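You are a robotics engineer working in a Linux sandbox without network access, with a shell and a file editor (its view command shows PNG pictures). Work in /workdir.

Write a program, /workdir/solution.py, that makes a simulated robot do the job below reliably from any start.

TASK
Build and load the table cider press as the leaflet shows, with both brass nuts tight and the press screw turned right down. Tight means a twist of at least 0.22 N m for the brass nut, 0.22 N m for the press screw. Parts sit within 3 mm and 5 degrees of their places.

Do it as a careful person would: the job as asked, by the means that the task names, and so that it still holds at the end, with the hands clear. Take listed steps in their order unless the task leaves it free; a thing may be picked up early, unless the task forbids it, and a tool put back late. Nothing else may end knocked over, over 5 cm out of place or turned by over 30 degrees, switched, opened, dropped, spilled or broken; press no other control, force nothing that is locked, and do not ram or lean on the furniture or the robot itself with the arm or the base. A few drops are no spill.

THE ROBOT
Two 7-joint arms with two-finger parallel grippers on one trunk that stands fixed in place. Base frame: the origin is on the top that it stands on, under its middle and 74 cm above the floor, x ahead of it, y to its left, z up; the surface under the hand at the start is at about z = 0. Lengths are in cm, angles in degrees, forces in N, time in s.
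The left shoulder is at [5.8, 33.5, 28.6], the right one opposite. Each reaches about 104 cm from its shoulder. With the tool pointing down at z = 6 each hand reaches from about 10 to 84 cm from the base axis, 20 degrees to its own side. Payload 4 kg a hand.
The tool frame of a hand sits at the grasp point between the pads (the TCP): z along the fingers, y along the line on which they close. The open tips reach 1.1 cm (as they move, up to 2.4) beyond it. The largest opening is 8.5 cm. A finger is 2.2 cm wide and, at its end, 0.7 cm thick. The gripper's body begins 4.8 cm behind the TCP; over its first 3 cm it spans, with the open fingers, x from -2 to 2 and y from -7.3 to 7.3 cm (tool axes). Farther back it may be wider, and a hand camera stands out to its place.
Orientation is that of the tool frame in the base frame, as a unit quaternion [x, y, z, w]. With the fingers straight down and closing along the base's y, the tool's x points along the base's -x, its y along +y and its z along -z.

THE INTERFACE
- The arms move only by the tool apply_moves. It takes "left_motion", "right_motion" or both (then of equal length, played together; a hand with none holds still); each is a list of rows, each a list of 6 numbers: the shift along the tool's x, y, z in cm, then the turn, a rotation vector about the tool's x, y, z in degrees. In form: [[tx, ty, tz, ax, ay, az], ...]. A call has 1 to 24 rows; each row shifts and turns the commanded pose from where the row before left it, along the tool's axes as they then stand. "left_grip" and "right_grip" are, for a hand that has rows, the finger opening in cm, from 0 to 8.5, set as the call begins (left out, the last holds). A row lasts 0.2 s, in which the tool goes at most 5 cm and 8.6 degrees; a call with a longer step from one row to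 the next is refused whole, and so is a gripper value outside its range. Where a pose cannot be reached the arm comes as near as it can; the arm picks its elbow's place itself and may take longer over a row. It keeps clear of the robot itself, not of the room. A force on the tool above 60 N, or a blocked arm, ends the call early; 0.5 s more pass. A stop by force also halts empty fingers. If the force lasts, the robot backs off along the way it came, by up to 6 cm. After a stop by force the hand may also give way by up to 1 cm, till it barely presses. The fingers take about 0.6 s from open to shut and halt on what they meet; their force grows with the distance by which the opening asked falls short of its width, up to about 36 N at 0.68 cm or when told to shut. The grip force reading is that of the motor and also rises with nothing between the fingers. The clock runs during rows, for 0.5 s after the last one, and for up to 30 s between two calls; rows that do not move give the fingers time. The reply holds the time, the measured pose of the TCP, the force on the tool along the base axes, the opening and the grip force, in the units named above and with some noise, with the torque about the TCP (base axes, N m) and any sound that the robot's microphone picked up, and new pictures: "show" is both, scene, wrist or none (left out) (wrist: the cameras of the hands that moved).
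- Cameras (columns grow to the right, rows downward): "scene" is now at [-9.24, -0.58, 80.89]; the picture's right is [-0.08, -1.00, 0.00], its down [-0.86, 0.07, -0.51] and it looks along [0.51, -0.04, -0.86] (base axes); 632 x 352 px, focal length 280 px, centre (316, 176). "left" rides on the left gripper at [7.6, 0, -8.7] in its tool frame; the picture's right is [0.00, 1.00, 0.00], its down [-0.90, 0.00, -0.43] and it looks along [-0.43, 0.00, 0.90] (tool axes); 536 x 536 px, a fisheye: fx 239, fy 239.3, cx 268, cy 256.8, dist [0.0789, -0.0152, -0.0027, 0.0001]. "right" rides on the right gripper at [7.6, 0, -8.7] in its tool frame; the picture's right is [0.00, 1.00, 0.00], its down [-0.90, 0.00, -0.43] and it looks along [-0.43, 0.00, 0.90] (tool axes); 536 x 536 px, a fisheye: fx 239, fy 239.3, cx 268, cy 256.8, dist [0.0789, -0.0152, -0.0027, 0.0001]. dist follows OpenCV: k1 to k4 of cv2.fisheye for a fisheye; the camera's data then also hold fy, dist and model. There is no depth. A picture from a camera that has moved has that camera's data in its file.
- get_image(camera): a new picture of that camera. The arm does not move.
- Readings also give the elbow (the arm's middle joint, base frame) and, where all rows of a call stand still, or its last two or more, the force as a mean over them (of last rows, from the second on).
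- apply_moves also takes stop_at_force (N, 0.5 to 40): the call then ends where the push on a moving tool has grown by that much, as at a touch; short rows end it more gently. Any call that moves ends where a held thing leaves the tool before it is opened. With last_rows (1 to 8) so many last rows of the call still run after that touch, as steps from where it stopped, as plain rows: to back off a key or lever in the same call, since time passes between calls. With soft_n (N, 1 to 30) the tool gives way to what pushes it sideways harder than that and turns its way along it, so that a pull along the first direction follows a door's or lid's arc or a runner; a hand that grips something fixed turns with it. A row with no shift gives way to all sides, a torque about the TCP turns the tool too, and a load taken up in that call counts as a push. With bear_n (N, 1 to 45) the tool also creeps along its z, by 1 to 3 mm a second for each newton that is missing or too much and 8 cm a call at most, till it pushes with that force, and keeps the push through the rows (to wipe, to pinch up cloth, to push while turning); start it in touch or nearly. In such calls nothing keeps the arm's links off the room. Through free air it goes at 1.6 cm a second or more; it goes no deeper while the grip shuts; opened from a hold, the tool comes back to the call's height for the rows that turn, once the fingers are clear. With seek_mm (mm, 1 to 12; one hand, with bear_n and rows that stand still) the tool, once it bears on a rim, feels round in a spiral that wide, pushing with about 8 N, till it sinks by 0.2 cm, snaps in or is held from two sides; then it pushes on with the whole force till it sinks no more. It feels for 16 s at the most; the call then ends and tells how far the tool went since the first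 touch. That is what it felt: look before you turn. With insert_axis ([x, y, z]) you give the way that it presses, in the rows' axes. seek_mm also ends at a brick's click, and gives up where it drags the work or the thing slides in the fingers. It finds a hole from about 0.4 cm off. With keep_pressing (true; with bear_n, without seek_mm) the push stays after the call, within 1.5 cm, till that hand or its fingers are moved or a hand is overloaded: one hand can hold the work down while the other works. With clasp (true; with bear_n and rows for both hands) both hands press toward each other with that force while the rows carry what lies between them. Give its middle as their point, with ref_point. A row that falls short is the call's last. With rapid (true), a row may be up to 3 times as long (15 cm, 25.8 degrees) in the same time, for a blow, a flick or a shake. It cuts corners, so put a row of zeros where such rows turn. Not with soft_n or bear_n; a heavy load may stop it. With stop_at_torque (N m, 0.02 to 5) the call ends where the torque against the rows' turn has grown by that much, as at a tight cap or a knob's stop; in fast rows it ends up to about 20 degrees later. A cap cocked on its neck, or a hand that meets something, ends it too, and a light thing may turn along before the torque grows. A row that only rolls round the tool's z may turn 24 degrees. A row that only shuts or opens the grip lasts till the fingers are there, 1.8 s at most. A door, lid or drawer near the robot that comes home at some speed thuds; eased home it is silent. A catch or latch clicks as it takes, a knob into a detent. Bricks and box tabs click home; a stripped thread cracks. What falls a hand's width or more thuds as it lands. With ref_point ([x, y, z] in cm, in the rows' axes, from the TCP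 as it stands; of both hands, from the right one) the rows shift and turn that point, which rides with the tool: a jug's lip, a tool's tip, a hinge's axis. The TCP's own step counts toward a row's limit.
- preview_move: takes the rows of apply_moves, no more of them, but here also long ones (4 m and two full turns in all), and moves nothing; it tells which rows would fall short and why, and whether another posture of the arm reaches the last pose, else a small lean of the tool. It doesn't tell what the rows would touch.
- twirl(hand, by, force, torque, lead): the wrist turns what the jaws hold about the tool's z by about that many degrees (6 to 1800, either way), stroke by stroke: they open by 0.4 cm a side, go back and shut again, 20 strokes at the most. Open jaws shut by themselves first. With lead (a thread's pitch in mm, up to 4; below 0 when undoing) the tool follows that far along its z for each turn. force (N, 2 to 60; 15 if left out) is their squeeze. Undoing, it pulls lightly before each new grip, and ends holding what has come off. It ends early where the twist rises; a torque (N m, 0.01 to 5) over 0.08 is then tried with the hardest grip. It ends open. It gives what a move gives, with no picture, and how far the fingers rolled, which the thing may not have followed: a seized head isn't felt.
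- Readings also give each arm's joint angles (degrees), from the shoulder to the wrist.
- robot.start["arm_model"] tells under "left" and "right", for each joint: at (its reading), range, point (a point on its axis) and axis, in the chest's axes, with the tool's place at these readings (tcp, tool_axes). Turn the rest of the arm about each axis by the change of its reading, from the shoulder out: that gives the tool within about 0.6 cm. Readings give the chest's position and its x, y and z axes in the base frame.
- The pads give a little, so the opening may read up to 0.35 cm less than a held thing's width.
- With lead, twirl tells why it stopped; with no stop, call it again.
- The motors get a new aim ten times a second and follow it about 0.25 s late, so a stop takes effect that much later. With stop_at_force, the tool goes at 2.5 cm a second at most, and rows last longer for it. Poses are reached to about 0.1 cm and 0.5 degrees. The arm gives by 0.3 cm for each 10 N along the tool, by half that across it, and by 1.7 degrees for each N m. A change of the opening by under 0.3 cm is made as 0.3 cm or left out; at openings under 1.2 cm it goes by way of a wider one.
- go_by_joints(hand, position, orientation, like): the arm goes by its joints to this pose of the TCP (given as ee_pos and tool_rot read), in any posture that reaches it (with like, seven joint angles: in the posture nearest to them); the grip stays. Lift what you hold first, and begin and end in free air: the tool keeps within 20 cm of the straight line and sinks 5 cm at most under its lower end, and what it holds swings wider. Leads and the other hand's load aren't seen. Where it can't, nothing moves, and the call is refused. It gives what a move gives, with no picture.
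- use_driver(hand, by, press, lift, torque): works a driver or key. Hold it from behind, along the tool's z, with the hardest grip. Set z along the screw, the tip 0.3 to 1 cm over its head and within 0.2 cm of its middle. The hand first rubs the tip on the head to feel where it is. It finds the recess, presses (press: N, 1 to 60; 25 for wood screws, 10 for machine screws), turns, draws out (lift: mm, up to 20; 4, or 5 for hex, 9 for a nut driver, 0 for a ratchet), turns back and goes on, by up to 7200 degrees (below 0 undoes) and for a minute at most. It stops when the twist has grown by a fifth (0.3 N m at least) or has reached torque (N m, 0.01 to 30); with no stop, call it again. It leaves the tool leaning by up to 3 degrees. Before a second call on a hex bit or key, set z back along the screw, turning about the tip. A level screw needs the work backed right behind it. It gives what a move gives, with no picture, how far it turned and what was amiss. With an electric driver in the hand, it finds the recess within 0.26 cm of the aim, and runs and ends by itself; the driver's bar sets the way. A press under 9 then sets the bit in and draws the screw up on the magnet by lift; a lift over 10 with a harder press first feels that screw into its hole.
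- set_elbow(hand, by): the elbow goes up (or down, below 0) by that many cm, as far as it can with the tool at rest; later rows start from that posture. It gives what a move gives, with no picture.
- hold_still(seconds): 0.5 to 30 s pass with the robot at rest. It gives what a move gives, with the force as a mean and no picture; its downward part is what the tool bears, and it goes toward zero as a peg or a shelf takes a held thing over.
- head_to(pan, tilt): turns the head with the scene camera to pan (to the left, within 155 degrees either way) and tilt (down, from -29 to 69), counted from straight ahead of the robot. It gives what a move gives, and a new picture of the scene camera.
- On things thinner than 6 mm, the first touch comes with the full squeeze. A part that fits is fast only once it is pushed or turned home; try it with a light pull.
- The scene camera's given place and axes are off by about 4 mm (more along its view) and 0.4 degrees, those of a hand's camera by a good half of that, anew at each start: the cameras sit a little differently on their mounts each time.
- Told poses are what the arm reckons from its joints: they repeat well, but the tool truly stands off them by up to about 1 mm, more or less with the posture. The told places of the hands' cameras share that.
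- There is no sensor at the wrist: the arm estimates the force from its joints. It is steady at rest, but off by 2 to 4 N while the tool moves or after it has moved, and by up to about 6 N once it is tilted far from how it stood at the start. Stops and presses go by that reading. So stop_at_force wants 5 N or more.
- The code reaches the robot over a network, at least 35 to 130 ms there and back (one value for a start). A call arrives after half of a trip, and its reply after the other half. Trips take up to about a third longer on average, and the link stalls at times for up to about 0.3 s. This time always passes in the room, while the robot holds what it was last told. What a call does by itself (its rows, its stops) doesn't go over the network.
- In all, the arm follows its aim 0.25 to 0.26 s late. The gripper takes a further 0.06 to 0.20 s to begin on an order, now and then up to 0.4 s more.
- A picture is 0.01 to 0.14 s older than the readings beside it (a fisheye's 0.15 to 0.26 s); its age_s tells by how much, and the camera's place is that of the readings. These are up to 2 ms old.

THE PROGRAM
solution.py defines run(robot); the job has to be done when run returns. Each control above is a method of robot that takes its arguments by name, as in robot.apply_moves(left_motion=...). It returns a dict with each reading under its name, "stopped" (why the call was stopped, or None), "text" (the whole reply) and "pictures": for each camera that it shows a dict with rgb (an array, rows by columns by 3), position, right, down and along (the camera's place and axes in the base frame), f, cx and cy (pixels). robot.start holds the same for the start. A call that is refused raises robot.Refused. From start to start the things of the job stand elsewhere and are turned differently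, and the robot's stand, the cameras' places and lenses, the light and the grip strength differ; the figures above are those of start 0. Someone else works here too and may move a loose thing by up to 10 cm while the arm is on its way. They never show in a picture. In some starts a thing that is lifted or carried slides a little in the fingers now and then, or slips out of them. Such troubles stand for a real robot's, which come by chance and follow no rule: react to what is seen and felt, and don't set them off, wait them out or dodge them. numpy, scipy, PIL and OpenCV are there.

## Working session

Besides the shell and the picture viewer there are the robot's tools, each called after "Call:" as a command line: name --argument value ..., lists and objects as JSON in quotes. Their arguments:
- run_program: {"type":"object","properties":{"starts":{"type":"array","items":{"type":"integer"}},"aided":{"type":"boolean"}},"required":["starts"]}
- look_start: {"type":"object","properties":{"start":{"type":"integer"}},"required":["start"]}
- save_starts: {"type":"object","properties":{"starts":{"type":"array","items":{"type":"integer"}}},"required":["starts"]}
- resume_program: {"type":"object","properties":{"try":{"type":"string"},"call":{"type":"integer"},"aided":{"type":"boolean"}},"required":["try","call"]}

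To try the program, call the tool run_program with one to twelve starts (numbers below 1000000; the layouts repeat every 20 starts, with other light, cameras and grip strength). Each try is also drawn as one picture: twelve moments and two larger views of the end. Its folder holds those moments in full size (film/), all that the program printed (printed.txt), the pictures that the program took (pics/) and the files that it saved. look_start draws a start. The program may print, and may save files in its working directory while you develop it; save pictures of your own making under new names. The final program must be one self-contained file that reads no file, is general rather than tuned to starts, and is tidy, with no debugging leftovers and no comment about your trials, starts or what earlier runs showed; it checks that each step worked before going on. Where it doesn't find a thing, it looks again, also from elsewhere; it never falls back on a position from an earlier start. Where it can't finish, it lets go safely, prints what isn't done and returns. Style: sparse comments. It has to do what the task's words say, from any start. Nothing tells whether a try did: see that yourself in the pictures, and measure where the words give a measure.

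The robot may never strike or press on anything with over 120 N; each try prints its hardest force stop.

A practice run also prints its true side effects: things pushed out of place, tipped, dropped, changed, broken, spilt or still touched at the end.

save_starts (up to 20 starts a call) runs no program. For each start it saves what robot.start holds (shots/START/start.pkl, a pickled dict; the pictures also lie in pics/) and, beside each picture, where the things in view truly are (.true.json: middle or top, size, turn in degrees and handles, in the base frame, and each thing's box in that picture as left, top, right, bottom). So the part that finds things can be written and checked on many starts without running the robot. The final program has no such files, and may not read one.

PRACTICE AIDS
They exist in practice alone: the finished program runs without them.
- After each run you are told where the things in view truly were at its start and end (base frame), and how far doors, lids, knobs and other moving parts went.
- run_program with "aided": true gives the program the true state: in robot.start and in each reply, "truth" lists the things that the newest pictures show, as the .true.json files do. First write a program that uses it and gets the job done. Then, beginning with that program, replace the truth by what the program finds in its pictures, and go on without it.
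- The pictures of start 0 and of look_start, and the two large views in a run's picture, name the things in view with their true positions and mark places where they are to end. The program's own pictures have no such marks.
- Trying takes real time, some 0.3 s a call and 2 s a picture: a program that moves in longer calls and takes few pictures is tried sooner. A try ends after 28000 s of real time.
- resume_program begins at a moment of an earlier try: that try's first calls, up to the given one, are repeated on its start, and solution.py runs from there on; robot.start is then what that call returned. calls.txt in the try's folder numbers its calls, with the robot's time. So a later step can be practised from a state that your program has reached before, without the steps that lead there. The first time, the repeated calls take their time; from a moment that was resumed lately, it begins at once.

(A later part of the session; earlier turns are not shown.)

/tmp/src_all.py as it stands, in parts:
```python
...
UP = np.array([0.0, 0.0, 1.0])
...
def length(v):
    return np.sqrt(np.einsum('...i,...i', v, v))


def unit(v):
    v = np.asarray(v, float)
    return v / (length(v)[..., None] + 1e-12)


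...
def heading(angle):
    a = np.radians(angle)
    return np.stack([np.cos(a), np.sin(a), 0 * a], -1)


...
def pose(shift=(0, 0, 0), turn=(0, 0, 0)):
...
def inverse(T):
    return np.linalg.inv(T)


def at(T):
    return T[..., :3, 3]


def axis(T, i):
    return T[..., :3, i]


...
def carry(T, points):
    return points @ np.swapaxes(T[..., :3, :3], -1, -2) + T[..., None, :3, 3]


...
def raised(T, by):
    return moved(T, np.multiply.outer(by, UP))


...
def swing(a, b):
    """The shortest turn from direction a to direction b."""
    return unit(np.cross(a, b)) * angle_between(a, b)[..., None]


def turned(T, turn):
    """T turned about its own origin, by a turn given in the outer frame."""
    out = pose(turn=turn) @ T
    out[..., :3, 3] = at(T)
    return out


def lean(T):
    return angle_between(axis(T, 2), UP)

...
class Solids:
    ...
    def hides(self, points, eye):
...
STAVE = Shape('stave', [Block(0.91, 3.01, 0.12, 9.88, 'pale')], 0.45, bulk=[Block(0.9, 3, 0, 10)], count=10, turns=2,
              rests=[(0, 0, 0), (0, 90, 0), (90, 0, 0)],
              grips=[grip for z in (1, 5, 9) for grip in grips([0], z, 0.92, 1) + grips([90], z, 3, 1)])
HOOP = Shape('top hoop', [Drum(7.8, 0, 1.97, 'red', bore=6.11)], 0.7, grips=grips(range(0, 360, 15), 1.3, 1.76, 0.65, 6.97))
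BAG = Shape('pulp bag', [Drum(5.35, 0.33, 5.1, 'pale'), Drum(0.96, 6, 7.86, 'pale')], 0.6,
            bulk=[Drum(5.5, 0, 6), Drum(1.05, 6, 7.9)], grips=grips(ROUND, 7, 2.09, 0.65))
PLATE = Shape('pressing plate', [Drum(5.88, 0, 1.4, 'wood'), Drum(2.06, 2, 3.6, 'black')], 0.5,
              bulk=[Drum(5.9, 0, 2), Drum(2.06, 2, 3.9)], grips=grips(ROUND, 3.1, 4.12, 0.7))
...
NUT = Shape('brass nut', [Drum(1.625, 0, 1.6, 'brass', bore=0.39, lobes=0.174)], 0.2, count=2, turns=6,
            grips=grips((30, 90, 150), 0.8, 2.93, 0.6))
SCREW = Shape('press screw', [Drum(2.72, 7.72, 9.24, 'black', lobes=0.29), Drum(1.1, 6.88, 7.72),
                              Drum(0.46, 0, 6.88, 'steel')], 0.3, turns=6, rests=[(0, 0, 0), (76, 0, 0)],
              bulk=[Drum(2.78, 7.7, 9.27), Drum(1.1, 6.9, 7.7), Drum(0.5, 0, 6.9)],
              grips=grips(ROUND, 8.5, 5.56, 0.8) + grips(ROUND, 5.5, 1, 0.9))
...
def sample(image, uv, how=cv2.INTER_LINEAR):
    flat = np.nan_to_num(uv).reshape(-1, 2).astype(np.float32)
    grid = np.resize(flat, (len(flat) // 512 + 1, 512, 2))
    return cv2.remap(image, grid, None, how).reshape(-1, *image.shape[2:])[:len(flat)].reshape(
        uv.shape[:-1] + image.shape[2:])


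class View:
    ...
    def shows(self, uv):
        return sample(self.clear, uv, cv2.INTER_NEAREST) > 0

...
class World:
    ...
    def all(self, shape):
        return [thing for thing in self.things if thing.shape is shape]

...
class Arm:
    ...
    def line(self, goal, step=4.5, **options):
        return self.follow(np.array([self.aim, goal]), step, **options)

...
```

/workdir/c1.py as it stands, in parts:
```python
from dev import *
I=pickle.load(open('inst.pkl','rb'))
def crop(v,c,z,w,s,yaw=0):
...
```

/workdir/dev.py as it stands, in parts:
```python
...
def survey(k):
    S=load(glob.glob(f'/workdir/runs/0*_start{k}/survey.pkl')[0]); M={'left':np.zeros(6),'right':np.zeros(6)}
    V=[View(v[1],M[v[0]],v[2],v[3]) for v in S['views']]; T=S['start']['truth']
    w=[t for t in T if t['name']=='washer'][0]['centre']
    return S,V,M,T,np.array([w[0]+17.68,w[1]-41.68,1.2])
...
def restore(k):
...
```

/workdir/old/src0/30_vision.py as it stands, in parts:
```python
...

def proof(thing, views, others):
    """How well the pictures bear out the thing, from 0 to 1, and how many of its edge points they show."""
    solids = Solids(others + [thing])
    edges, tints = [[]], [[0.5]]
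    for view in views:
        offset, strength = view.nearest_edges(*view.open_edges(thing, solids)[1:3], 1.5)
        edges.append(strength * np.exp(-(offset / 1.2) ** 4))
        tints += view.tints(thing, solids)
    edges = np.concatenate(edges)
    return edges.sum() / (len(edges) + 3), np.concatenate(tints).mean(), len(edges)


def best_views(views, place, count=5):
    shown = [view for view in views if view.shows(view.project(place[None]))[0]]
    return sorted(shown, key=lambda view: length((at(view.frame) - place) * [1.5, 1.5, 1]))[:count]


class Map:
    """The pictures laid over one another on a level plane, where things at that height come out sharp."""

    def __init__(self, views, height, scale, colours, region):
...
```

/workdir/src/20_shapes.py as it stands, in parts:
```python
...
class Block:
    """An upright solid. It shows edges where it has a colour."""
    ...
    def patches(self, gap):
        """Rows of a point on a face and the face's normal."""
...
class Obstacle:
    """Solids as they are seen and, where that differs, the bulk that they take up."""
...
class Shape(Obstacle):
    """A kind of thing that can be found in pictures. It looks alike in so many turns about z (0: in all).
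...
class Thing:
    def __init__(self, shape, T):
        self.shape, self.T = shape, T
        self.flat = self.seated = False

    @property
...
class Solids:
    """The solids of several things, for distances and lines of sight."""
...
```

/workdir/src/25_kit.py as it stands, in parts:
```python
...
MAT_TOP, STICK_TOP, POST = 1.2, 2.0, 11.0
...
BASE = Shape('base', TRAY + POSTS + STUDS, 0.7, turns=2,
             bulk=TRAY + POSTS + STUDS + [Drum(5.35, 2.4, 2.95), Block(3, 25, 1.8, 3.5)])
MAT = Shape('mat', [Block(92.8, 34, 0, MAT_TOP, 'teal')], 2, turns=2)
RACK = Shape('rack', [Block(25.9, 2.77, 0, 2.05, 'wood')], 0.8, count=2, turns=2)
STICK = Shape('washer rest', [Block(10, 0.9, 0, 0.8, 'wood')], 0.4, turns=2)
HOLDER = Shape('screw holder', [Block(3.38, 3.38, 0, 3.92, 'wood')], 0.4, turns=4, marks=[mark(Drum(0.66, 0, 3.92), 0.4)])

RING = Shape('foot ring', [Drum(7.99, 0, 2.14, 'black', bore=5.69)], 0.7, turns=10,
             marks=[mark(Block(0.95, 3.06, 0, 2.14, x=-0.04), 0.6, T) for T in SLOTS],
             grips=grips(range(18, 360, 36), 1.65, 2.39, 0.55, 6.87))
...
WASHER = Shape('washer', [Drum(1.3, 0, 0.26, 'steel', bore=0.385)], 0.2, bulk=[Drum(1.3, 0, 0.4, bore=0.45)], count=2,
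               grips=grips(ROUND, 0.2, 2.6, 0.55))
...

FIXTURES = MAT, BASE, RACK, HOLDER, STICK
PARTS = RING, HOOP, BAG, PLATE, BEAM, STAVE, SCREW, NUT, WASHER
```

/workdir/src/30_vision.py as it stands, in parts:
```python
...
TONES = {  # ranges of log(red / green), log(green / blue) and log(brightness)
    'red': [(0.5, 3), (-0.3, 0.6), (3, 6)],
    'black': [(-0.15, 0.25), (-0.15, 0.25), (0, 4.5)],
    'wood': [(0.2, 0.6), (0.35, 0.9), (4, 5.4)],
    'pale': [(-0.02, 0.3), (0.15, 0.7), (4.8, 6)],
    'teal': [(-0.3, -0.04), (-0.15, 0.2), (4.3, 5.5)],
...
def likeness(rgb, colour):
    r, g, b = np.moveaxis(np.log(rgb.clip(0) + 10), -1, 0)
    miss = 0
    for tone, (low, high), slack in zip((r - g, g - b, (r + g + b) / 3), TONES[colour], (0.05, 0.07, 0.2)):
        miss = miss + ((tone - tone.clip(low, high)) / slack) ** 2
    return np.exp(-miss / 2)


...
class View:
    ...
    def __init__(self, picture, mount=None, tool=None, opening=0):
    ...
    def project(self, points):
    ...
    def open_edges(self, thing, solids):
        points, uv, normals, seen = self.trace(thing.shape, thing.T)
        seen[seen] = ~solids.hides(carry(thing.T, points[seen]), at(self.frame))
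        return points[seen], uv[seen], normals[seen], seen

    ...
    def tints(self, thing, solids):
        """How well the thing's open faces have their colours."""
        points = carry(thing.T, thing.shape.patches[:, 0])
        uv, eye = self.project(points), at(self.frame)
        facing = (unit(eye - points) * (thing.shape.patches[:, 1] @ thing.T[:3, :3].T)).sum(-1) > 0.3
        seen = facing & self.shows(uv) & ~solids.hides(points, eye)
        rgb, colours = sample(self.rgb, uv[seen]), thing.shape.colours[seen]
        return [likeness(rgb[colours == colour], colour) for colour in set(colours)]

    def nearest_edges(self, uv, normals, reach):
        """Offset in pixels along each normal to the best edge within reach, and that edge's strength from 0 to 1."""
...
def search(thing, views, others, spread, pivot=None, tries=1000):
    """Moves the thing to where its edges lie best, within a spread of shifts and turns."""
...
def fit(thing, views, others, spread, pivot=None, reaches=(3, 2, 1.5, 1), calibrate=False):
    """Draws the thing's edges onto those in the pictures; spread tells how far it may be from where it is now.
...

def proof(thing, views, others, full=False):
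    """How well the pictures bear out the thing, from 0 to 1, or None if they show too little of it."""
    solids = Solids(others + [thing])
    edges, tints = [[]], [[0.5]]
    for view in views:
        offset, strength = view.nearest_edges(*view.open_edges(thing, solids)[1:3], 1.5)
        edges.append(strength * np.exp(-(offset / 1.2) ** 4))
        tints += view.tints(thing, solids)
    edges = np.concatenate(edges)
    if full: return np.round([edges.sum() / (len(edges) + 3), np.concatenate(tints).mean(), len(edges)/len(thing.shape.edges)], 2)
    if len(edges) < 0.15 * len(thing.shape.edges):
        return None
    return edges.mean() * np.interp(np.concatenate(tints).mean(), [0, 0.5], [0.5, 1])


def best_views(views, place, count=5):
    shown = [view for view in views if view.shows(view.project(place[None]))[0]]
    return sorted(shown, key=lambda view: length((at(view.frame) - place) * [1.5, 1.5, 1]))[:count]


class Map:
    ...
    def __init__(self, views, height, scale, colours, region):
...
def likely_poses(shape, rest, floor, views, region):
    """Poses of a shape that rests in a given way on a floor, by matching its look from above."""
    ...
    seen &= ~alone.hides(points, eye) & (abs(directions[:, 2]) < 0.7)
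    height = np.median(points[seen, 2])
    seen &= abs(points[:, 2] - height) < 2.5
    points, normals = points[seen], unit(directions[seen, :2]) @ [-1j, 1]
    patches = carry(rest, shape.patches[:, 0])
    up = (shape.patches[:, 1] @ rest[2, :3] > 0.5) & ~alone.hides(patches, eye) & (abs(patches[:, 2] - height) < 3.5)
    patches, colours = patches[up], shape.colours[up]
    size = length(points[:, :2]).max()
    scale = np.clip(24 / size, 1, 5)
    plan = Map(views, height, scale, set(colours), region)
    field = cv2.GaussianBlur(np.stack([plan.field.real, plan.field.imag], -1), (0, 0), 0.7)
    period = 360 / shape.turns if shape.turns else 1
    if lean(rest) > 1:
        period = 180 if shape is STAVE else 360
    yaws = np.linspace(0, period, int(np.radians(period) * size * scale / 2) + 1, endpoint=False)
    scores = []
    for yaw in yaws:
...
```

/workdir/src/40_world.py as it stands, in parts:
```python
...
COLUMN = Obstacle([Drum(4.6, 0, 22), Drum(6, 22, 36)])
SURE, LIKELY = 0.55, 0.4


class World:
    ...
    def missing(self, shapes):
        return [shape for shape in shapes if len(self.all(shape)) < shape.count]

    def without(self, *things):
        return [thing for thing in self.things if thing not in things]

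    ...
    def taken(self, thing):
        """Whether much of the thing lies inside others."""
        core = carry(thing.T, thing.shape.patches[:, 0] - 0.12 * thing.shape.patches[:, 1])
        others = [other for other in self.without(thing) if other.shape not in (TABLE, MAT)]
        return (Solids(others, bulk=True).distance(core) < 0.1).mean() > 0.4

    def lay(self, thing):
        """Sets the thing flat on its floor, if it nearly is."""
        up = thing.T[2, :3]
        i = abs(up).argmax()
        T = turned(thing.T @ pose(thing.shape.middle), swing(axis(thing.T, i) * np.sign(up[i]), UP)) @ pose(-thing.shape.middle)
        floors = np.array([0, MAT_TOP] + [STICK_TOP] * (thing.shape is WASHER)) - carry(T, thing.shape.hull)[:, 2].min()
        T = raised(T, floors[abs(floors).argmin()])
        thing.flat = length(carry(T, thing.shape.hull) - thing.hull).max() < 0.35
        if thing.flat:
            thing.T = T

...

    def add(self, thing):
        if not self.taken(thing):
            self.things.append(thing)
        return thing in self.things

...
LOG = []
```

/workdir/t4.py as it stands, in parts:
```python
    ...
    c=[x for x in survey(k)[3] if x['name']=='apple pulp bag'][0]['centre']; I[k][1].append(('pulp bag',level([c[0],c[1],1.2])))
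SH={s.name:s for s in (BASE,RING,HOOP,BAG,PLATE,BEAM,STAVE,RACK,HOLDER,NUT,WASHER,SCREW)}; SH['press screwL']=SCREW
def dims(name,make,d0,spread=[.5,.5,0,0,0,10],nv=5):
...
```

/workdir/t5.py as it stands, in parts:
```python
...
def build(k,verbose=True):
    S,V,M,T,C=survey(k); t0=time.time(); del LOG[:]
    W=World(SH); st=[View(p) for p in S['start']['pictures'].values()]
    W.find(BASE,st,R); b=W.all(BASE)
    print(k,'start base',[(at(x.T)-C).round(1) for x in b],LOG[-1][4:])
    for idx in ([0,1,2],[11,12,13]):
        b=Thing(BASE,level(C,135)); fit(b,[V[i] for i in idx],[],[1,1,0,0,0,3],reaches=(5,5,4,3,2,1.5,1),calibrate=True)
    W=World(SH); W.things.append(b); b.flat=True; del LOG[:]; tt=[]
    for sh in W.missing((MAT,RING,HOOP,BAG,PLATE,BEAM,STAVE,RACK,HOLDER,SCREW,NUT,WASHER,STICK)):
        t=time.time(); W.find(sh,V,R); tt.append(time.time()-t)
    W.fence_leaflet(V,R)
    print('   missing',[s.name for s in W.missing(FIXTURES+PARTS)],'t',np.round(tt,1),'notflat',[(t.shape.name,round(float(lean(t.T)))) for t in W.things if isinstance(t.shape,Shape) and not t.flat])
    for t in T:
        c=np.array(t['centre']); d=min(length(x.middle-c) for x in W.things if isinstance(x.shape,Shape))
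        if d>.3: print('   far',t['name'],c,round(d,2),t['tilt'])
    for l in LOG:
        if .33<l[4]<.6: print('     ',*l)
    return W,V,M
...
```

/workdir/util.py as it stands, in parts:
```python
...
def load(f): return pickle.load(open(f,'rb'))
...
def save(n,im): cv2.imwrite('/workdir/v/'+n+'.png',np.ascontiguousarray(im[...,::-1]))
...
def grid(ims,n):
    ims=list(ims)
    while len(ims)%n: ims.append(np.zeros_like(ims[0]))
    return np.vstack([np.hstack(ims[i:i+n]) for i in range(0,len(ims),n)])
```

View /workdir/v/a.png

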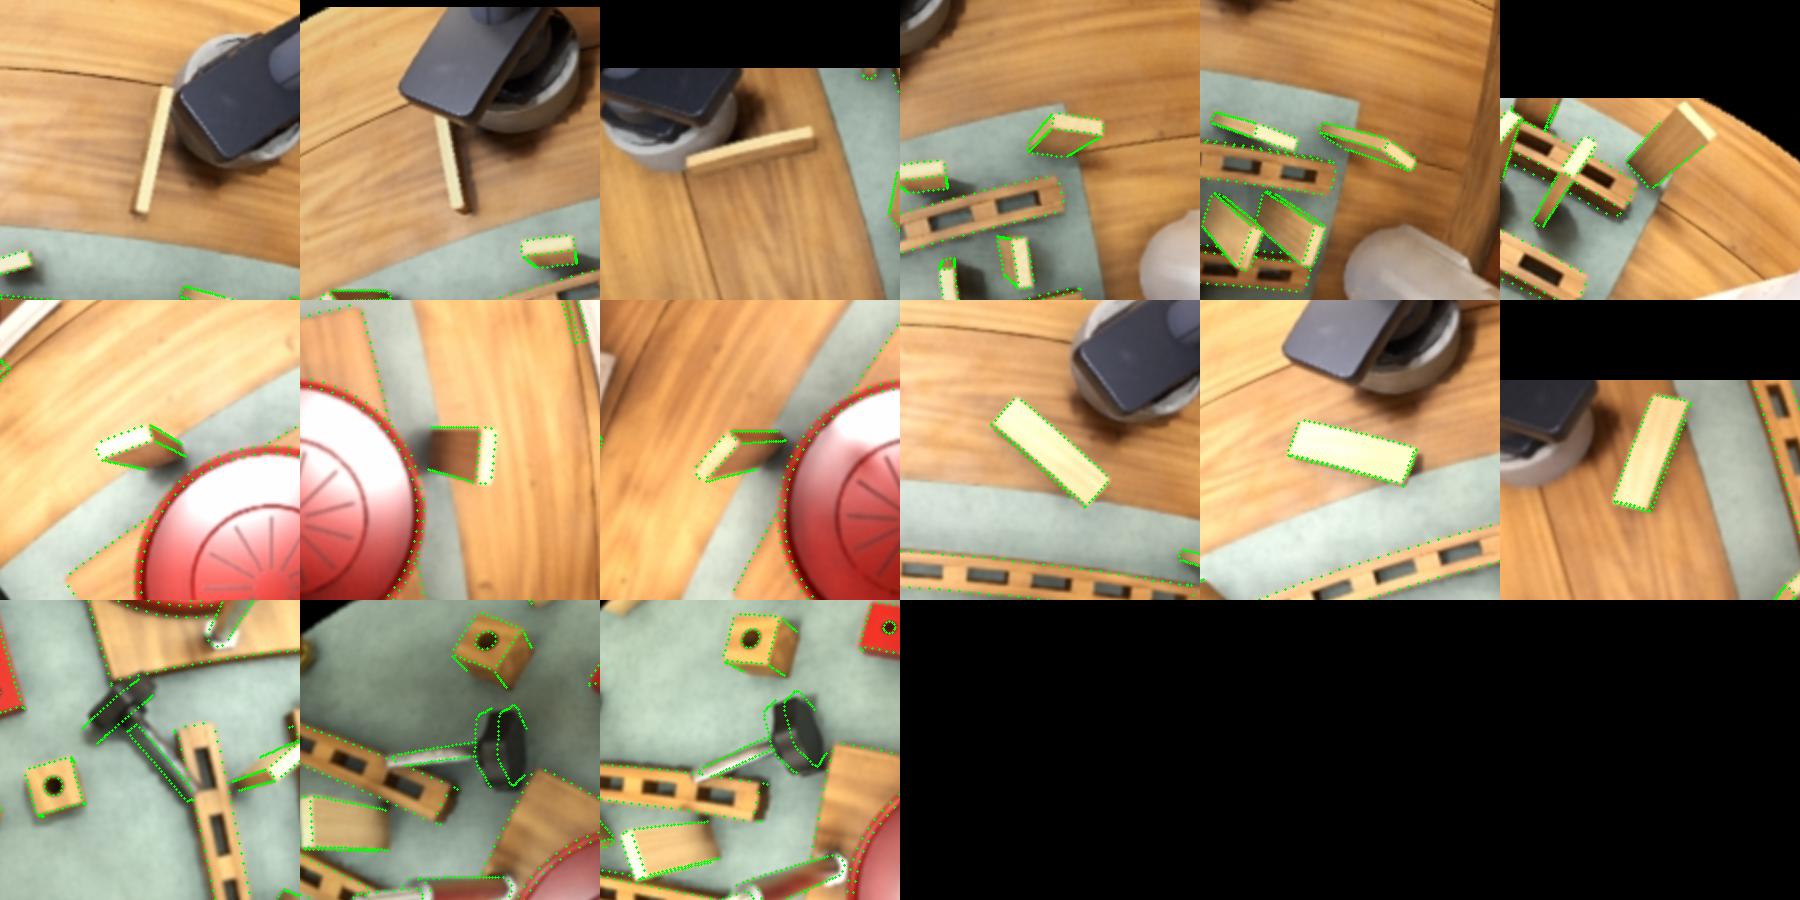

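```bash
cd /workdir && python3 - <<'EOF'
s=open('src/30_vision.py').read()
a=s.index('def proof('); b=s.index('def best_views')
s=s[:a]+'''def proof(thing, views, others):
    """How well the pictures bear out the thing, from 0 to 1, or None if they show too little of it.
    Edges of all directions have to be there."""
    solids = Solids(others + [thing])
    scores, counts, tints = [], [], [[0.5]]
    for view in views:
        _, uv, normals, _ = view.open_edges(thing, solids)
        offset, strength = view.nearest_edges(uv, normals, 1.5)
        found = strength * np.exp(-(offset / 1.2) ** 4)
        weights = (normals @ heading(np.arange(0, 180, 15))[:, :2].T) ** 6
        mean = found.sum() / (len(found) + 1)
        scores.append(np.sqrt(mean * ((found @ weights + 2 * mean) / (weights.sum(0) + 2)).min()))
        counts.append(len(found))
        tints += view.tints(thing, solids)
    if sum(counts) < 0.15 * len(thing.shape.edges):
        return None
    return np.average(scores, weights=counts) * np.interp(np.concatenate(tints).mean(), [0, 0.5], [0.5, 1])


'''+s[b:]
s=s.replace('''    miss = 0
    for tone, (low, high), slack in zip((r - g, g - b, (r + g + b) / 3), TONES[colour], (0.05, 0.07, 0.2)):
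''','''    miss, glare = 0, 1 + (rgb[..., 1] - 235).clip(0) / 8
    for tone, (low, high), slack in zip((r - g, g - b, (r + g + b) / 3), TONES[colour], (0.05, 0.07 * glare, 0.2)):
''')
s=s.replace('''        """How well the thing's open faces have their colours."""
        points = carry(thing.T, thing.shape.patches[:, 0])
        uv, eye = self.project(points), at(self.frame)
        facing = (unit(eye - points) * (thing.shape.patches[:, 1] @ thing.T[:3, :3].T)).sum(-1) > 0.3
''','''        """How well the thing's open upper faces have their colours."""
        points, normals = carry(thing.T, thing.shape.patches[:, 0]), thing.shape.patches[:, 1] @ thing.T[:3, :3].T
        uv, eye = self.project(points), at(self.frame)
        facing = ((unit(eye - points) * normals).sum(-1) > 0.3) & (normals[:, 2] > 0.5)
''')
s=s.replace('np.clip(24 / size, 1, 5)','np.clip(20 / size, 1, 5)')
open('src/30_vision.py','w').write(s)

s=open('src/40_world.py').read()
a=s.index('    def lay('); b=s.index('    def add(')
s=s[:a]+'''    def laid(self, thing):
        """The thing set flat on the nearest floor."""
        up, middle = thing.T[2, :3], pose(thing.shape.middle)
        i = abs(up).argmax()
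        T = turned(thing.T @ middle, swing(axis(thing.T, i) * np.sign(up[i]), UP)) @ inverse(middle)
        rise = np.array(floors_of(thing.shape)) - carry(T, thing.shape.hull)[:, 2].min()
        return Thing(thing.shape, raised(T, rise[abs(rise).argmin()]), flat=True)

    def refit(self, thing, views):
        """Corrects a known pose. Tells how well the views bear it out, or None if they hide the thing."""
        views, others = best_views(views, thing.middle), self.without(thing)
        if not views:
            return None
        fit(thing, views, others, [0.3, 0.3, 0, 0, 0, 4] if thing.flat else [0.1, 0.1, 0.04, 0.7, 0.7, 2])
        return proof(thing, views, others)

    def locate(self, thing, views, askew=False):
        """Corrects a rough pose, that may be far askew. Tells how well the views bear it out."""
        views, others = best_views(views, thing.middle), self.without(thing)
        if not views:
            return 0
        if askew or thing.shape is RING:
            spread = [0.4, 0.4, 0.4 * askew, 11 * askew, 11 * askew, 180 / thing.shape.turns if thing.shape.turns > 4 else 6]
            search(thing, views[:3], others, spread, thing.T @ pose(thing.shape.middle), 1000 if askew else 200)
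        fit(thing, views, others, [0.3, 0.3, 0.2, 2, 2, 8], reaches=(4, 3, 2, 1.5, 1))
        score, flat = proof(thing, views, others) or 0, self.laid(thing)
        thing.flat = False
        if thing.shape in FIXTURES or length(flat.hull - thing.hull).max() < 0.7:
            fit(flat, views, others, [0.3, 0.3, 0, 0, 0, 4])
            flat_score = proof(flat, views, others) or 0
            if thing.shape in FIXTURES or flat_score > score - 0.05:
                thing.T, thing.flat, score = flat.T, True, flat_score
        return score

    def find(self, shape, views, region):
        """Adds those things of a shape that are missing and that the views show."""
        doubtful = []
        for rest, floor in itertools.product(shape.rests, floors_of(shape)):
            failures = len(doubtful) + 3
            for T in likely_poses(shape, rest, floor, views, region):
                thing = Thing(shape, T)
                if self.taken(thing):
                    continue
                score = self.locate(thing, views)
                LOG.append((shape.name, lean(rest).round(), floor, thing.middle.round(1), round(score, 2), thing.flat))
                if score < SURE or not self.add(thing):
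                    doubtful.append((score, thing))
                if not self.missing([shape]):
                    return
                if len(doubtful) == failures:
                    break
        doubtful = sorted([pair for pair in doubtful if not self.taken(pair[1])], key=lambda pair: -pair[0])[:4]
        for _, thing in doubtful[:4 * (shape in PARTS)]:
            other = Thing(shape, thing.T)
            doubtful.append((self.locate(other, views, askew=True) - 0.02, other))
            LOG.append((shape.name, 'askew', lean(other.T).round(), other.middle.round(1), round(doubtful[-1][0], 2), other.flat))
        for score, thing in sorted(doubtful, key=lambda pair: -pair[0]):
            if score > LIKELY and self.missing([shape]):
                self.add(thing)

'''+s[b:]
s=s.replace('''SURE, LIKELY = 0.55, 0.4
''','''SURE, LIKELY = 0.55, 0.36


def floors_of(shape):
    if shape in FIXTURES:
        return [0] if shape is MAT else [MAT_TOP]
    return [STICK_TOP, MAT_TOP, 0] if shape is WASHER else [MAT_TOP, 0]
''')
open('src/40_world.py','w').write(s)
s=open('src/20_shapes.py').read()
s=s.replace('''    def __init__(self, shape, T):
        self.shape, self.T = shape, T
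        self.flat = self.seated = False
''','''    def __init__(self, shape, T, flat=False):
        self.shape, self.T, self.flat = shape, T, flat
        self.seated = False
''')
open('src/20_shapes.py','w').write(s)
s=open('src/25_kit.py').read()
s=s.replace("STICK = Shape('washer rest', [Block(10, 0.9, 0, 0.8, 'wood')], 0.4, turns=2)\n","STICK = Obstacle([Block(10, 0.9, MAT_TOP, STICK_TOP)])\n").replace("MAT, BASE, RACK, HOLDER, STICK","MAT, BASE, RACK, HOLDER")
open('src/25_kit.py','w').write(s)
EOF
sed -i 's/,WASHER,STICK))/,WASHER))/; s/if .33<l\[4\]<.6/if .28<l[4]<.55/' t5.py
export OMP_NUM_THREADS=1 OPENBLAS_NUM_THREADS=1; (python3 t5.py 20 24 26 21 > /tmp/o1 2>&1 & python3 t5.py 25 29 30 22 > /tmp/o2 2>&1; wait); cat /tmp/o1 /tmp/o2
```

```text
20 start base [array([-0.1, -0.1, -0. ])] (np.float64(0.11), True)
   missing ['mat', 'screw holder'] t [0.6 0.5 0.3 0.4 0.4 0.4 1.8 0.6 1.2 9.4 0.9 0.7] notflat []
      mat 0.0 0 [46.4 -5.3  0.6] 0.32 True
      mat 0.0 0 [38.9  2.1  0.6] 0.33 True
      mat 0.0 0 [ 56.5 -14.6   0.6] 0.31 True
      rack 0.0 1.2 [17.5  9.5  2.2] 0.54 True
      press screw 0.0 1.2 [39.3 15.9  5.8] 0.47 True
      press screw askew 0.0 [39.3 15.9  5.8] 0.46 True
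      press screw askew 0.0 [39.3 15.9  5.8] 0.46 True
24 start base [array([-0.1,  0.1, -0. ])] (np.float64(0.14), True)
   missing ['mat', 'press screw'] t [0.6 0.4 0.3 0.4 0.3 0.3 9.4 0.5 0.9 9.  2.5 3.1] notflat [('pressing plate', 10), ('washer', 14)]
      mat 0.0 0 [46.2 -5.2  0.6] 0.3 True
      mat 0.0 0 [35.3  5.8  0.6] 0.34 True
      mat 0.0 0 [ 56.4 -15.4   0.6] 0.29 True
      stave 0.0 1.2 [ 9.8 17.   6.2] 0.54 True
      stave 0.0 0 [ 9.8 17.1  5. ] 0.32 True
      stave 90.0 1.2 [23.1  3.6  1.7] 0.41 True
      stave 90.0 1.2 [29.8 10.1  1.7] 0.37 True
      stave 90.0 0 [22.7  4.   0.5] 0.39 True
      stave 90.0 0 [13.9  0.9  0.5] 0.37 True
      stave 90.0 0 [54.2  9.9  0.5] 0.4 True
      stave 90.0 1.2 [28.7  9.5  2.4] 0.4 False
      stave 90.0 1.2 [22.3  3.1  2.7] 0.41 True
      stave 90.0 1.2 [23.7  4.5  2.2] 0.39 False
      stave 90.0 0 [28.8  9.6  1.8] 0.42 False
      stave 90.0 0 [23.6  4.5  1.5] 0.35 True
      stave 90.0 0 [22.3  3.2  1.5] 0.39 True
      stave askew 0.0 [ 9.8 17.   6.2] 0.54 True
      stave askew 90.0 [28.6  9.8  1.9] 0.34 False
      stave askew 96.0 [23.2  3.6  2. ] 0.42 False
      stave askew 103.0 [22.1  3.3  2.4] 0.32 False
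      brass nut 0.0 1.2 [37.4 31.   2. ] 0.31 True
      brass nut 0.0 0 [28.4 26.7  0.8] 0.5 True
      brass nut 0.0 0 [37.7 31.2  0.8] 0.36 True
      brass nut askew 16.0 [37.6 31.   1. ] 0.47 False
      brass nut askew 13.0 [37.6 31.   1.4] 0.4 False
      washer 0.0 2.0 [25.1 33.6  2.2] 0.5 True
      washer 0.0 1.2 [25.1 33.6  1.7] 0.47 False
      washer 0.0 1.2 [20.8 29.4  1.6] 0.42 False
      washer 0.0 0 [57.3  9.   0.2] 0.29 True
      washer askew 14.0 [25.1 33.6  2. ] 0.54 False
      washer askew 0.0 [25.1 33.6  2.2] 0.47 True
      washer askew 17.0 [57.2  8.8  0.4] 0.33 False
26 start base [array([-0.1,  0.1, -0. ])] (np.float64(0.08), True)
   missing ['mat'] t [0.6 0.4 0.3 0.4 0.4 0.3 9.1 0.5 0.9 9.1 2.5 0.7] notflat [('stave', 0), ('press screw', 89), ('brass nut', 0)]
      mat 0.0 0 [45.6 -4.5  0.6] 0.31 True
      mat 0.0 0 [35.6  5.5  0.6] 0.34 True
      stave 0.0 1.2 [12.6 23.4  6.2] 0.51 True
      stave 0.0 0 [12.7 23.4  5. ] 0.41 True
      stave 90.0 1.2 [18.2  8.7  1.6] 0.3 True
      stave 90.0 1.2 [53.8  9.3  1.6] 0.4 True
      stave 90.0 1.2 [60.7  2.8  1.2] 0.38 False
      stave 90.0 0 [54.3  9.8  0.5] 0.4 True
      stave 90.0 0 [61.1  2.9  0.5] 0.39 True
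      stave 90.0 1.2 [19.5  8.7  1.5] 0.31 True
      stave 90.0 1.2 [23.2  5.1  2.7] 0.33 True
      stave 90.0 1.2 [15.3 10.3  2.1] 0.31 False
      stave 90.0 0 [19.6  8.6  1.5] 0.3 True
      stave 90.0 0 [13.7 11.9  1.5] 0.38 True
      stave 90.0 0 [15.  10.5  1.5] 0.32 True
      stave askew 80.0 [54.   9.3  1.6] 0.37 False
      stave askew 84.0 [54.2  9.7  0.8] 0.4 False
      press screw 76.0 1.2 [34.3  9.8  3.4] 0.35 False
      press screw 76.0 0 [34.4 10.4  2.1] 0.29 False
      press screw askew 89.0 [34.6  9.7  3.1] 0.53 False
      brass nut 0.0 1.2 [42.  26.3  2. ] 0.32 True
      brass nut 0.0 0 [43.  26.5  0.7] 0.4 False
      brass nut askew 9.0 [43.2 26.7  0.6] 0.4 False
      brass nut askew 10.0 [42.1 26.1  2.3] 0.3 False
21 start base [array([-0. ,  0.1,  0. ])] (np.float64(0.65), True)
   missing [] t [0.6 0.4 0.3 0.4 0.4 0.3 1.7 0.4 1.  9.4 0.9 0.7] notflat []
      mat 0.0 0 [53.1  2.3  0.6] 0.33 True
      mat 0.0 0 [43.  12.5  0.6] 0.38 True
      mat 0.0 0 [35.9 19.6  0.6] 0.34 True
      screw holder 0.0 1.2 [20.  31.2  3.2] 0.39 True
      press screw 0.0 1.2 [46.3 23.1  5.8] 0.52 True
      press screw 0.0 0 [46.3 23.1  5.8] 0.52 True
      press screw askew 0.0 [46.3 23.1  5.8] 0.51 True
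      press screw askew 0.0 [46.3 23.1  5.8] 0.51 True
25 start base [array([-0.2, -0.3, -0. ])] (np.float64(0.55), True)
   missing ['mat'] t [0.6 0.5 0.3 0.5 0.4 0.4 9.  0.4 0.9 9.3 0.8 0.7] notflat [('stave', 90), ('press screw', 74)]
      mat 0.0 0 [45.6 -4.5  0.6] 0.33 True
      mat 0.0 0 [36.3  5.6  0.6] 0.29 True
      stave 0.0 1.2 [ 5.9 17.   6.2] 0.29 True
      stave 0.0 0 [25.1 -2.4  5. ] 0.42 True
      stave 90.0 1.2 [22.5  4.4  1.6] 0.29 True
      stave 90.0 1.2 [29.7 10.   1.7] 0.42 True
      stave 90.0 0 [22.1  4.7  0.5] 0.34 True
      stave 90.0 0 [ 28.3 -31.2   0.4] 0.41 True
      stave 90.0 1.2 [19.6  8.7  2.2] 0.37 False
      stave 90.0 1.2 [23.7  4.6  2.2] 0.45 False
      stave 90.0 1.2 [23.2  5.1  2.7] 0.34 True
      press screw 76.0 0 [36.1 12.9  2.7] 0.54 False
      press screw askew 90.0 [ 8.3 -0.6  2.8] 0.31 True
29 start base [array([-0. , -0.4, -0. ])] (np.float64(0.67), True)
   missing ['mat'] t [0.6 0.4 0.3 0.4 0.4 0.3 4.  0.4 0.9 7.4 0.8 0.7] notflat [('stave', 87), ('press screw', 73)]
      mat 0.0 0 [46.3 -5.2  0.6] 0.29 True
      mat 0.0 0 [35.9  5.2  0.6] 0.29 True
      mat 0.0 0 [41.6 -0.5  0.6] 0.33 True
      stave 0.0 0 [ 35.8 -17.9   5. ] 0.41 True
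30 start base [array([-0. , -0.2,  0. ])] (np.float64(0.64), True)
   missing [] t [0.6 0.4 0.8 0.4 0.4 0.3 4.1 0.4 0.9 8.7 0.8 1.6] notflat [('stave', 89), ('press screw', 74), ('brass nut', 2)]
   far press stave [ 35.  -12.9   0.5] 0.7 90
   far top hoop [ 94.5 -23.5   2. ] 23.03 7
      mat 0.0 0 [52.8  2.7  0.6] 0.34 True
      mat 0.0 0 [48.7  6.7  0.6] 0.36 True
      mat 0.0 0 [42.7 12.6  0.6] 0.39 True
      top hoop 0.0 1.2 [ 93.5 -23.1   2.2] 0.32 True
      top hoop 0.0 0 [ 94.2 -23.5   1.2] 0.36 False
      press screw 76.0 1.2 [42.6 21.9  3.1] 0.45 False
      press screw 76.0 0 [42.3 22.1  2.4] 0.42 False
      washer 0.0 2.0 [28.  36.4  2.2] 0.5 True
      washer 0.0 1.2 [28.  36.5  1.4] 0.47 True
22 start base [array([ 0. , -0.3, -0. ])] (np.float64(0.65), True)
   missing ['press screw'] t [0.6 0.4 1.7 0.4 0.4 0.3 5.6 0.4 1.1 9.4 0.9 0.8] notflat [('top hoop', 8), ('beam', 2)]
   far press stave [38.3  9.7  6.2] 7.04 0
      mat 0.0 0 [45.7 -4.6  0.6] 0.33 True
      mat 0.0 0 [36.2  5.1  0.6] 0.38 True
      top hoop 0.0 1.2 [ 84.6 -25.7   2. ] 0.38 False
      top hoop 0.0 0 [ 85.  -25.5   1. ] 0.33 True
      stave 0.0 1.2 [38.4  9.6  6.2] 0.53 True
      stave 90.0 1.2 [23.3  3.7  1.7] 0.43 True
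      stave 90.0 1.2 [53.9  9.4  1.6] 0.31 True
      stave 90.0 1.2 [60.7  2.7  1.5] 0.33 False
      screw holder 0.0 1.2 [39.4 16.   3.2] 0.53 True
```

```bash
cd /workdir && cat > c4.py <<'EOF'
from dev import *
import matplotlib; matplotlib.use('Agg'); import matplotlib.pyplot as plt
I=pickle.load(open('inst.pkl','rb')); names={s.name:s for s in FIXTURES+PARTS}; names['holder']=HOLDER; names['press screwL']=SCREW
D={}
def add(n,rgb):
    if len(rgb): D.setdefault(n,[]).append(np.median(rgb,0))
for k in range(20,36):
    S,V,M,T,C=survey(k); M['left'][:]=I[k][0]['left']; M['right'][:]=I[k][0]['right']
    th=[Thing(names[n],t) for n,t in I[k][1]]; so=Solids(th)
    for t in th:
        for v in best_views(V,t.middle):
            p,n=carry(t.T,t.shape.patches[:,0]),t.shape.patches[:,1]@t.T[:3,:3].T; uv=v.project(p); e=at(v.frame)
            ok=((unit(e-p)*n).sum(-1)>.3)&(n[:,2]>.5)&v.shows(uv)&~so.hides(p,e)
            if t.shape in(STAVE,RACK,NUT,WASHER,BAG,PLATE): add(t.shape.name,sample(v.rgb,uv[ok&(t.shape.colours==t.shape.colours[0])]))
    for t in T:
        if t['name']=='press stave' and t['centre'][2]<1.3:
            p=np.array([t['centre']])+[0,0,.4]
            for v in best_views(V,p[0]): add('lying',sample(v.rgb,v.project(p)))
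    for n,ps in(('mat',[C+u*heading(135)+w*heading(45) for u,w in((20,-10.5),(30,-10.5),(-10,19),(10,19.5),(-35,3),(30,8))]),('table',[C+u*heading(135)+w*heading(45)-1.2*UP for u,w in((20,-18),(5,-16),(-10,-15),(10,-28),(0,24))])):
        for p in ps:
            for v in best_views(V,p):
                if not so.hides(p[None]+.1*UP,at(v.frame))[0]: add(n,sample(v.rgb,v.project(p[None])))
f,a=plt.subplots(2,2,figsize=(17,11))
for n,x in D.items():
    r,g,b=np.log(np.array(x)+10).T; row=int(n in('brass nut','washer','pulp bag','pressing plate'))
    for rr in ([0,1] if n in('mat','table') else [row]):
        a[rr,0].scatter(r-g,g-b,s=25 if n=='lying' else 6,label=n); a[rr,1].scatter(r-g,(r+g+b)/3,s=25 if n=='lying' else 6)
for x in a.flat: x.grid()
a[0,0].legend(); a[1,0].legend(); plt.tight_layout(); plt.savefig('v/a.png',dpi=90)
EOF
python3 c4.py
```

```text
Traceback (most recent call last):
  File "/workdir/c4.py", line 2, in <module>
    import matplotlib; matplotlib.use('Agg'); import matplotlib.pyplot as plt
    ^^^^^^^^^^^^^^^^^
ModuleNotFoundError: No module named 'matplotlib'
```

View /workdir/v/a.png

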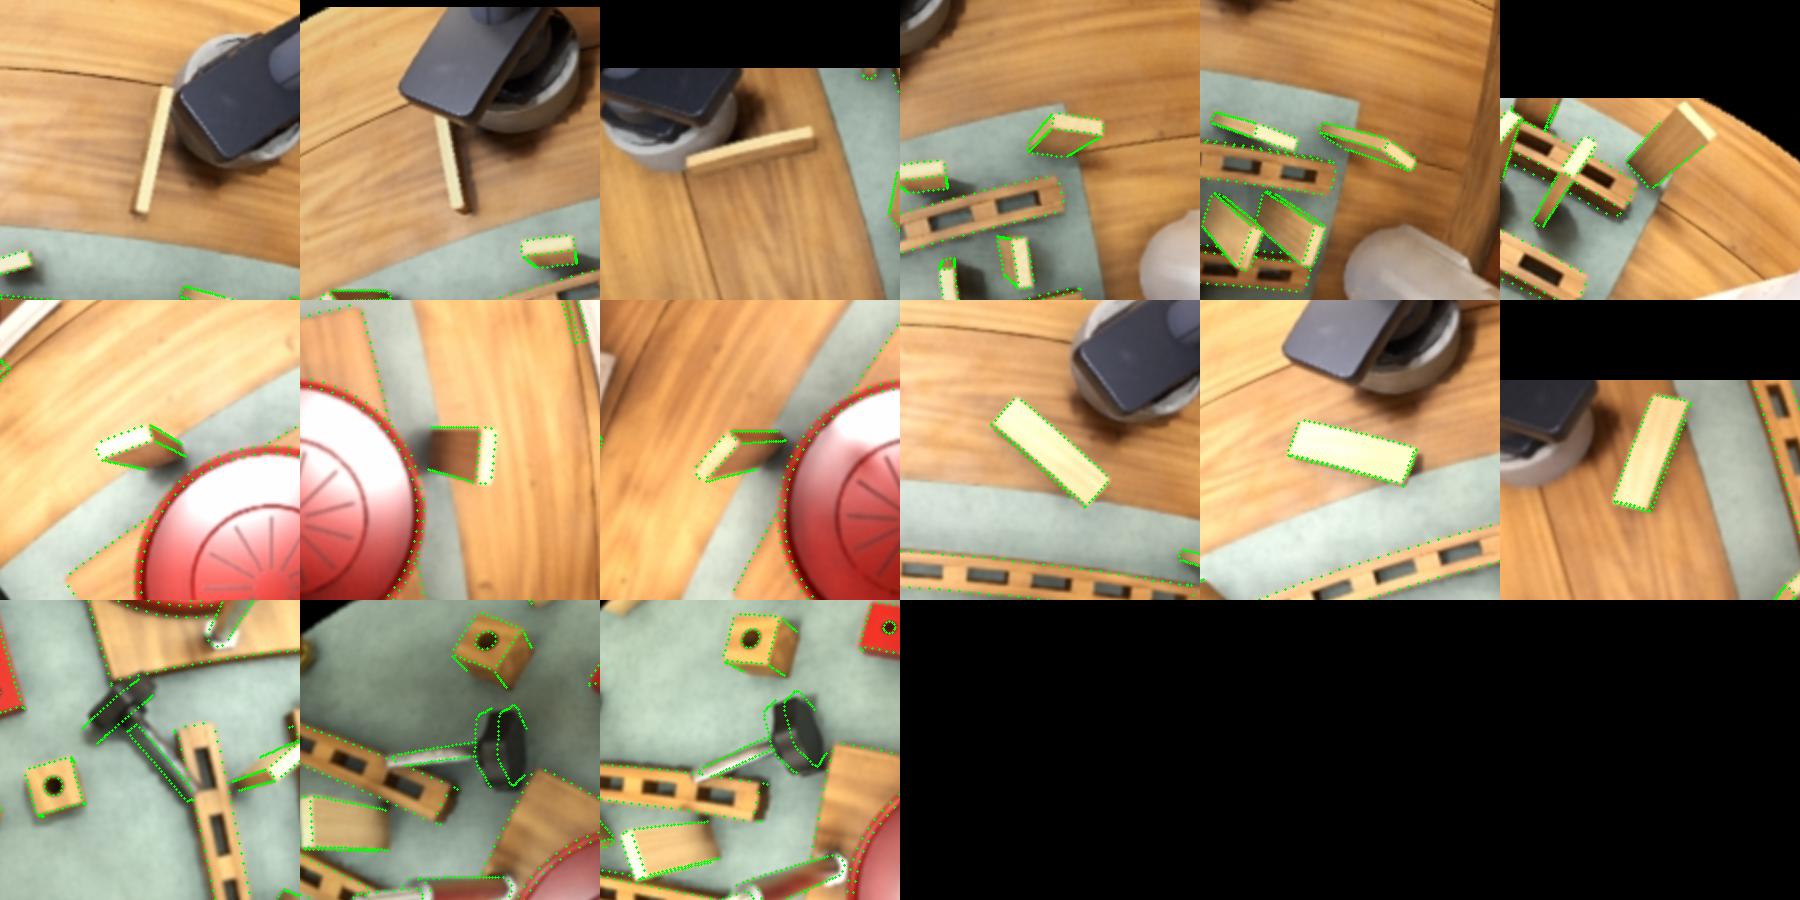

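```bash
cd /workdir && python3 - <<'EOF'
s=open('c4.py').read()
s=s.replace("import matplotlib; matplotlib.use('Agg'); import matplotlib.pyplot as plt\n","")
s=s[:s.index('f,a=plt')]+'''
cols={'stave':(255,0,0),'lying':(255,0,255),'rack':(0,0,0),'mat':(0,160,160),'table':(200,140,0),'brass nut':(255,0,0),'washer':(0,0,255),'pulp bag':(255,0,255),'pressing plate':(0,0,0)}
P=[np.full((450,750,3),255,'u1') for _ in range(4)]
def px(x,y,j): return int((x+.3)*750/1.0), int(450-((y+.2)/1.7 if j==0 else (y-3.5)/2.2)*450)
for i,im in enumerate(P):
    for x in np.arange(-.3,.7,.1): cv2.line(im,px(x,-9,i%2),px(x,9,i%2),(220,220,220)); cv2.putText(im,'%.1f'%x,(px(x,0,0)[0],445),0,.4,(0,0,0))
    for y in np.arange(-.2,6,.2): cv2.line(im,px(-1,y,i%2),px(1,y,i%2),(220,220,220)); cv2.putText(im,'%.1f'%y,(2,px(0,y,i%2)[1]),0,.4,(0,0,0))
for n,x in D.items():
    r,g,b=np.log(np.array(x)+10).T; row=int(n in('brass nut','washer','pulp bag','pressing plate'))
    for rr in ([0,1] if n in('mat','table') else [row]):
        for j,y in enumerate((g-b,(r+g+b)/3)):
            for a_,b_ in zip(r-g,y): cv2.circle(P[2*rr+j],px(a_,b_,j),3 if n=='lying' else 1,cols[n],-1)
save('a',grid(P,2))
'''
open('c4.py','w').write(s)
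EOF
python3 c4.py
```

```text
(no output)
```

View /workdir/v/a.png

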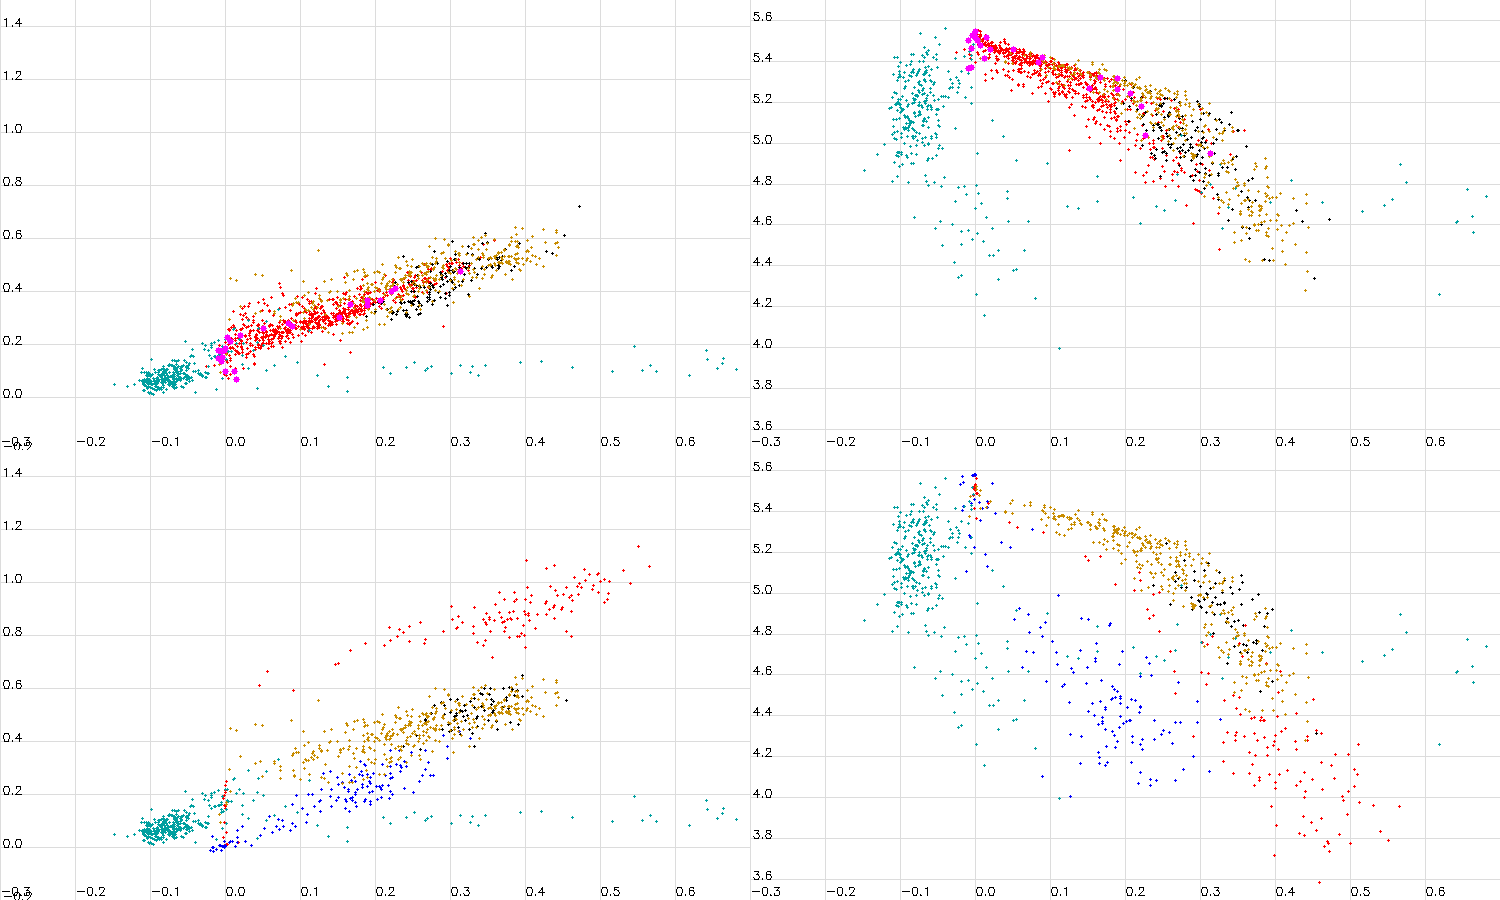

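```bash
cd /workdir && cat > c5.py <<'EOF'
from dev import *
for k in (20,21,24,25,29):
    W,V,S,T,C=restore(k); b=W.all(BASE)[0]; out=[]
    for z in (1.2,0.6,0):
      o=[]
      for name,line,nrm in (('u+',[(46,w) for w in np.linspace(-8,18,30)],(1,0)),('u-',[(-46,w) for w in np.linspace(-8,18,30)],(-1,0)),('v+',[(u,21.5) for u in np.linspace(-40,40,60)],(0,1)),('v-',[(u,-11.5) for u in np.linspace(-40,40,60)],(0,-1))):
        R=np.array([heading(135),heading(45)]); P=C*[1,1,0]+np.array(line)@R+z*UP; N=np.array(nrm)@R; s=np.arange(-1.5,1.5,.03); res=[]
        for v in V:
            ray=unit(P-at(v.frame)); ok=v.shows(v.project(P))&(ray[:,2]<-.7)
            if ok.sum()<8: continue
            rgb=sample(v.rgb,v.project(P[ok][:,None]+s[:,None]*N)); t=np.median(np.log((rgb[...,0]+10)/(rgb[...,1]+10)),0)
            res.append(((ray[ok]@N).mean(),s[np.diff(t).argmax()]))
        res=np.array(res); 
        if len(res)>2: f=np.polyfit(res[:,0],res[:,1],1); o.append('%s slope %.2f off %.2f'%(name,*f))
      if z==1.2: print(k,z,o)
EOF
python3 c5.py
```

```text
20 1.2 ['u+ slope -0.13 off 0.77', 'v+ slope -0.13 off 0.94', 'v- slope -0.19 off 1.05']
21 1.2 ['u+ slope -0.32 off 0.99', 'v+ slope -0.27 off 1.02', 'v- slope -0.35 off 1.04']
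24 1.2 ['u+ slope 0.25 off 0.82', 'v+ slope -0.30 off 0.97', 'v- slope -0.32 off 1.10']
25 1.2 ['u+ slope -0.24 off 0.86', 'v+ slope 0.04 off 0.77', 'v- slope 0.13 off 0.98']
29 1.2 ['u+ slope -0.38 off 0.83', 'v+ slope -0.03 off 0.83', 'v- slope -0.21 off 1.07']
```

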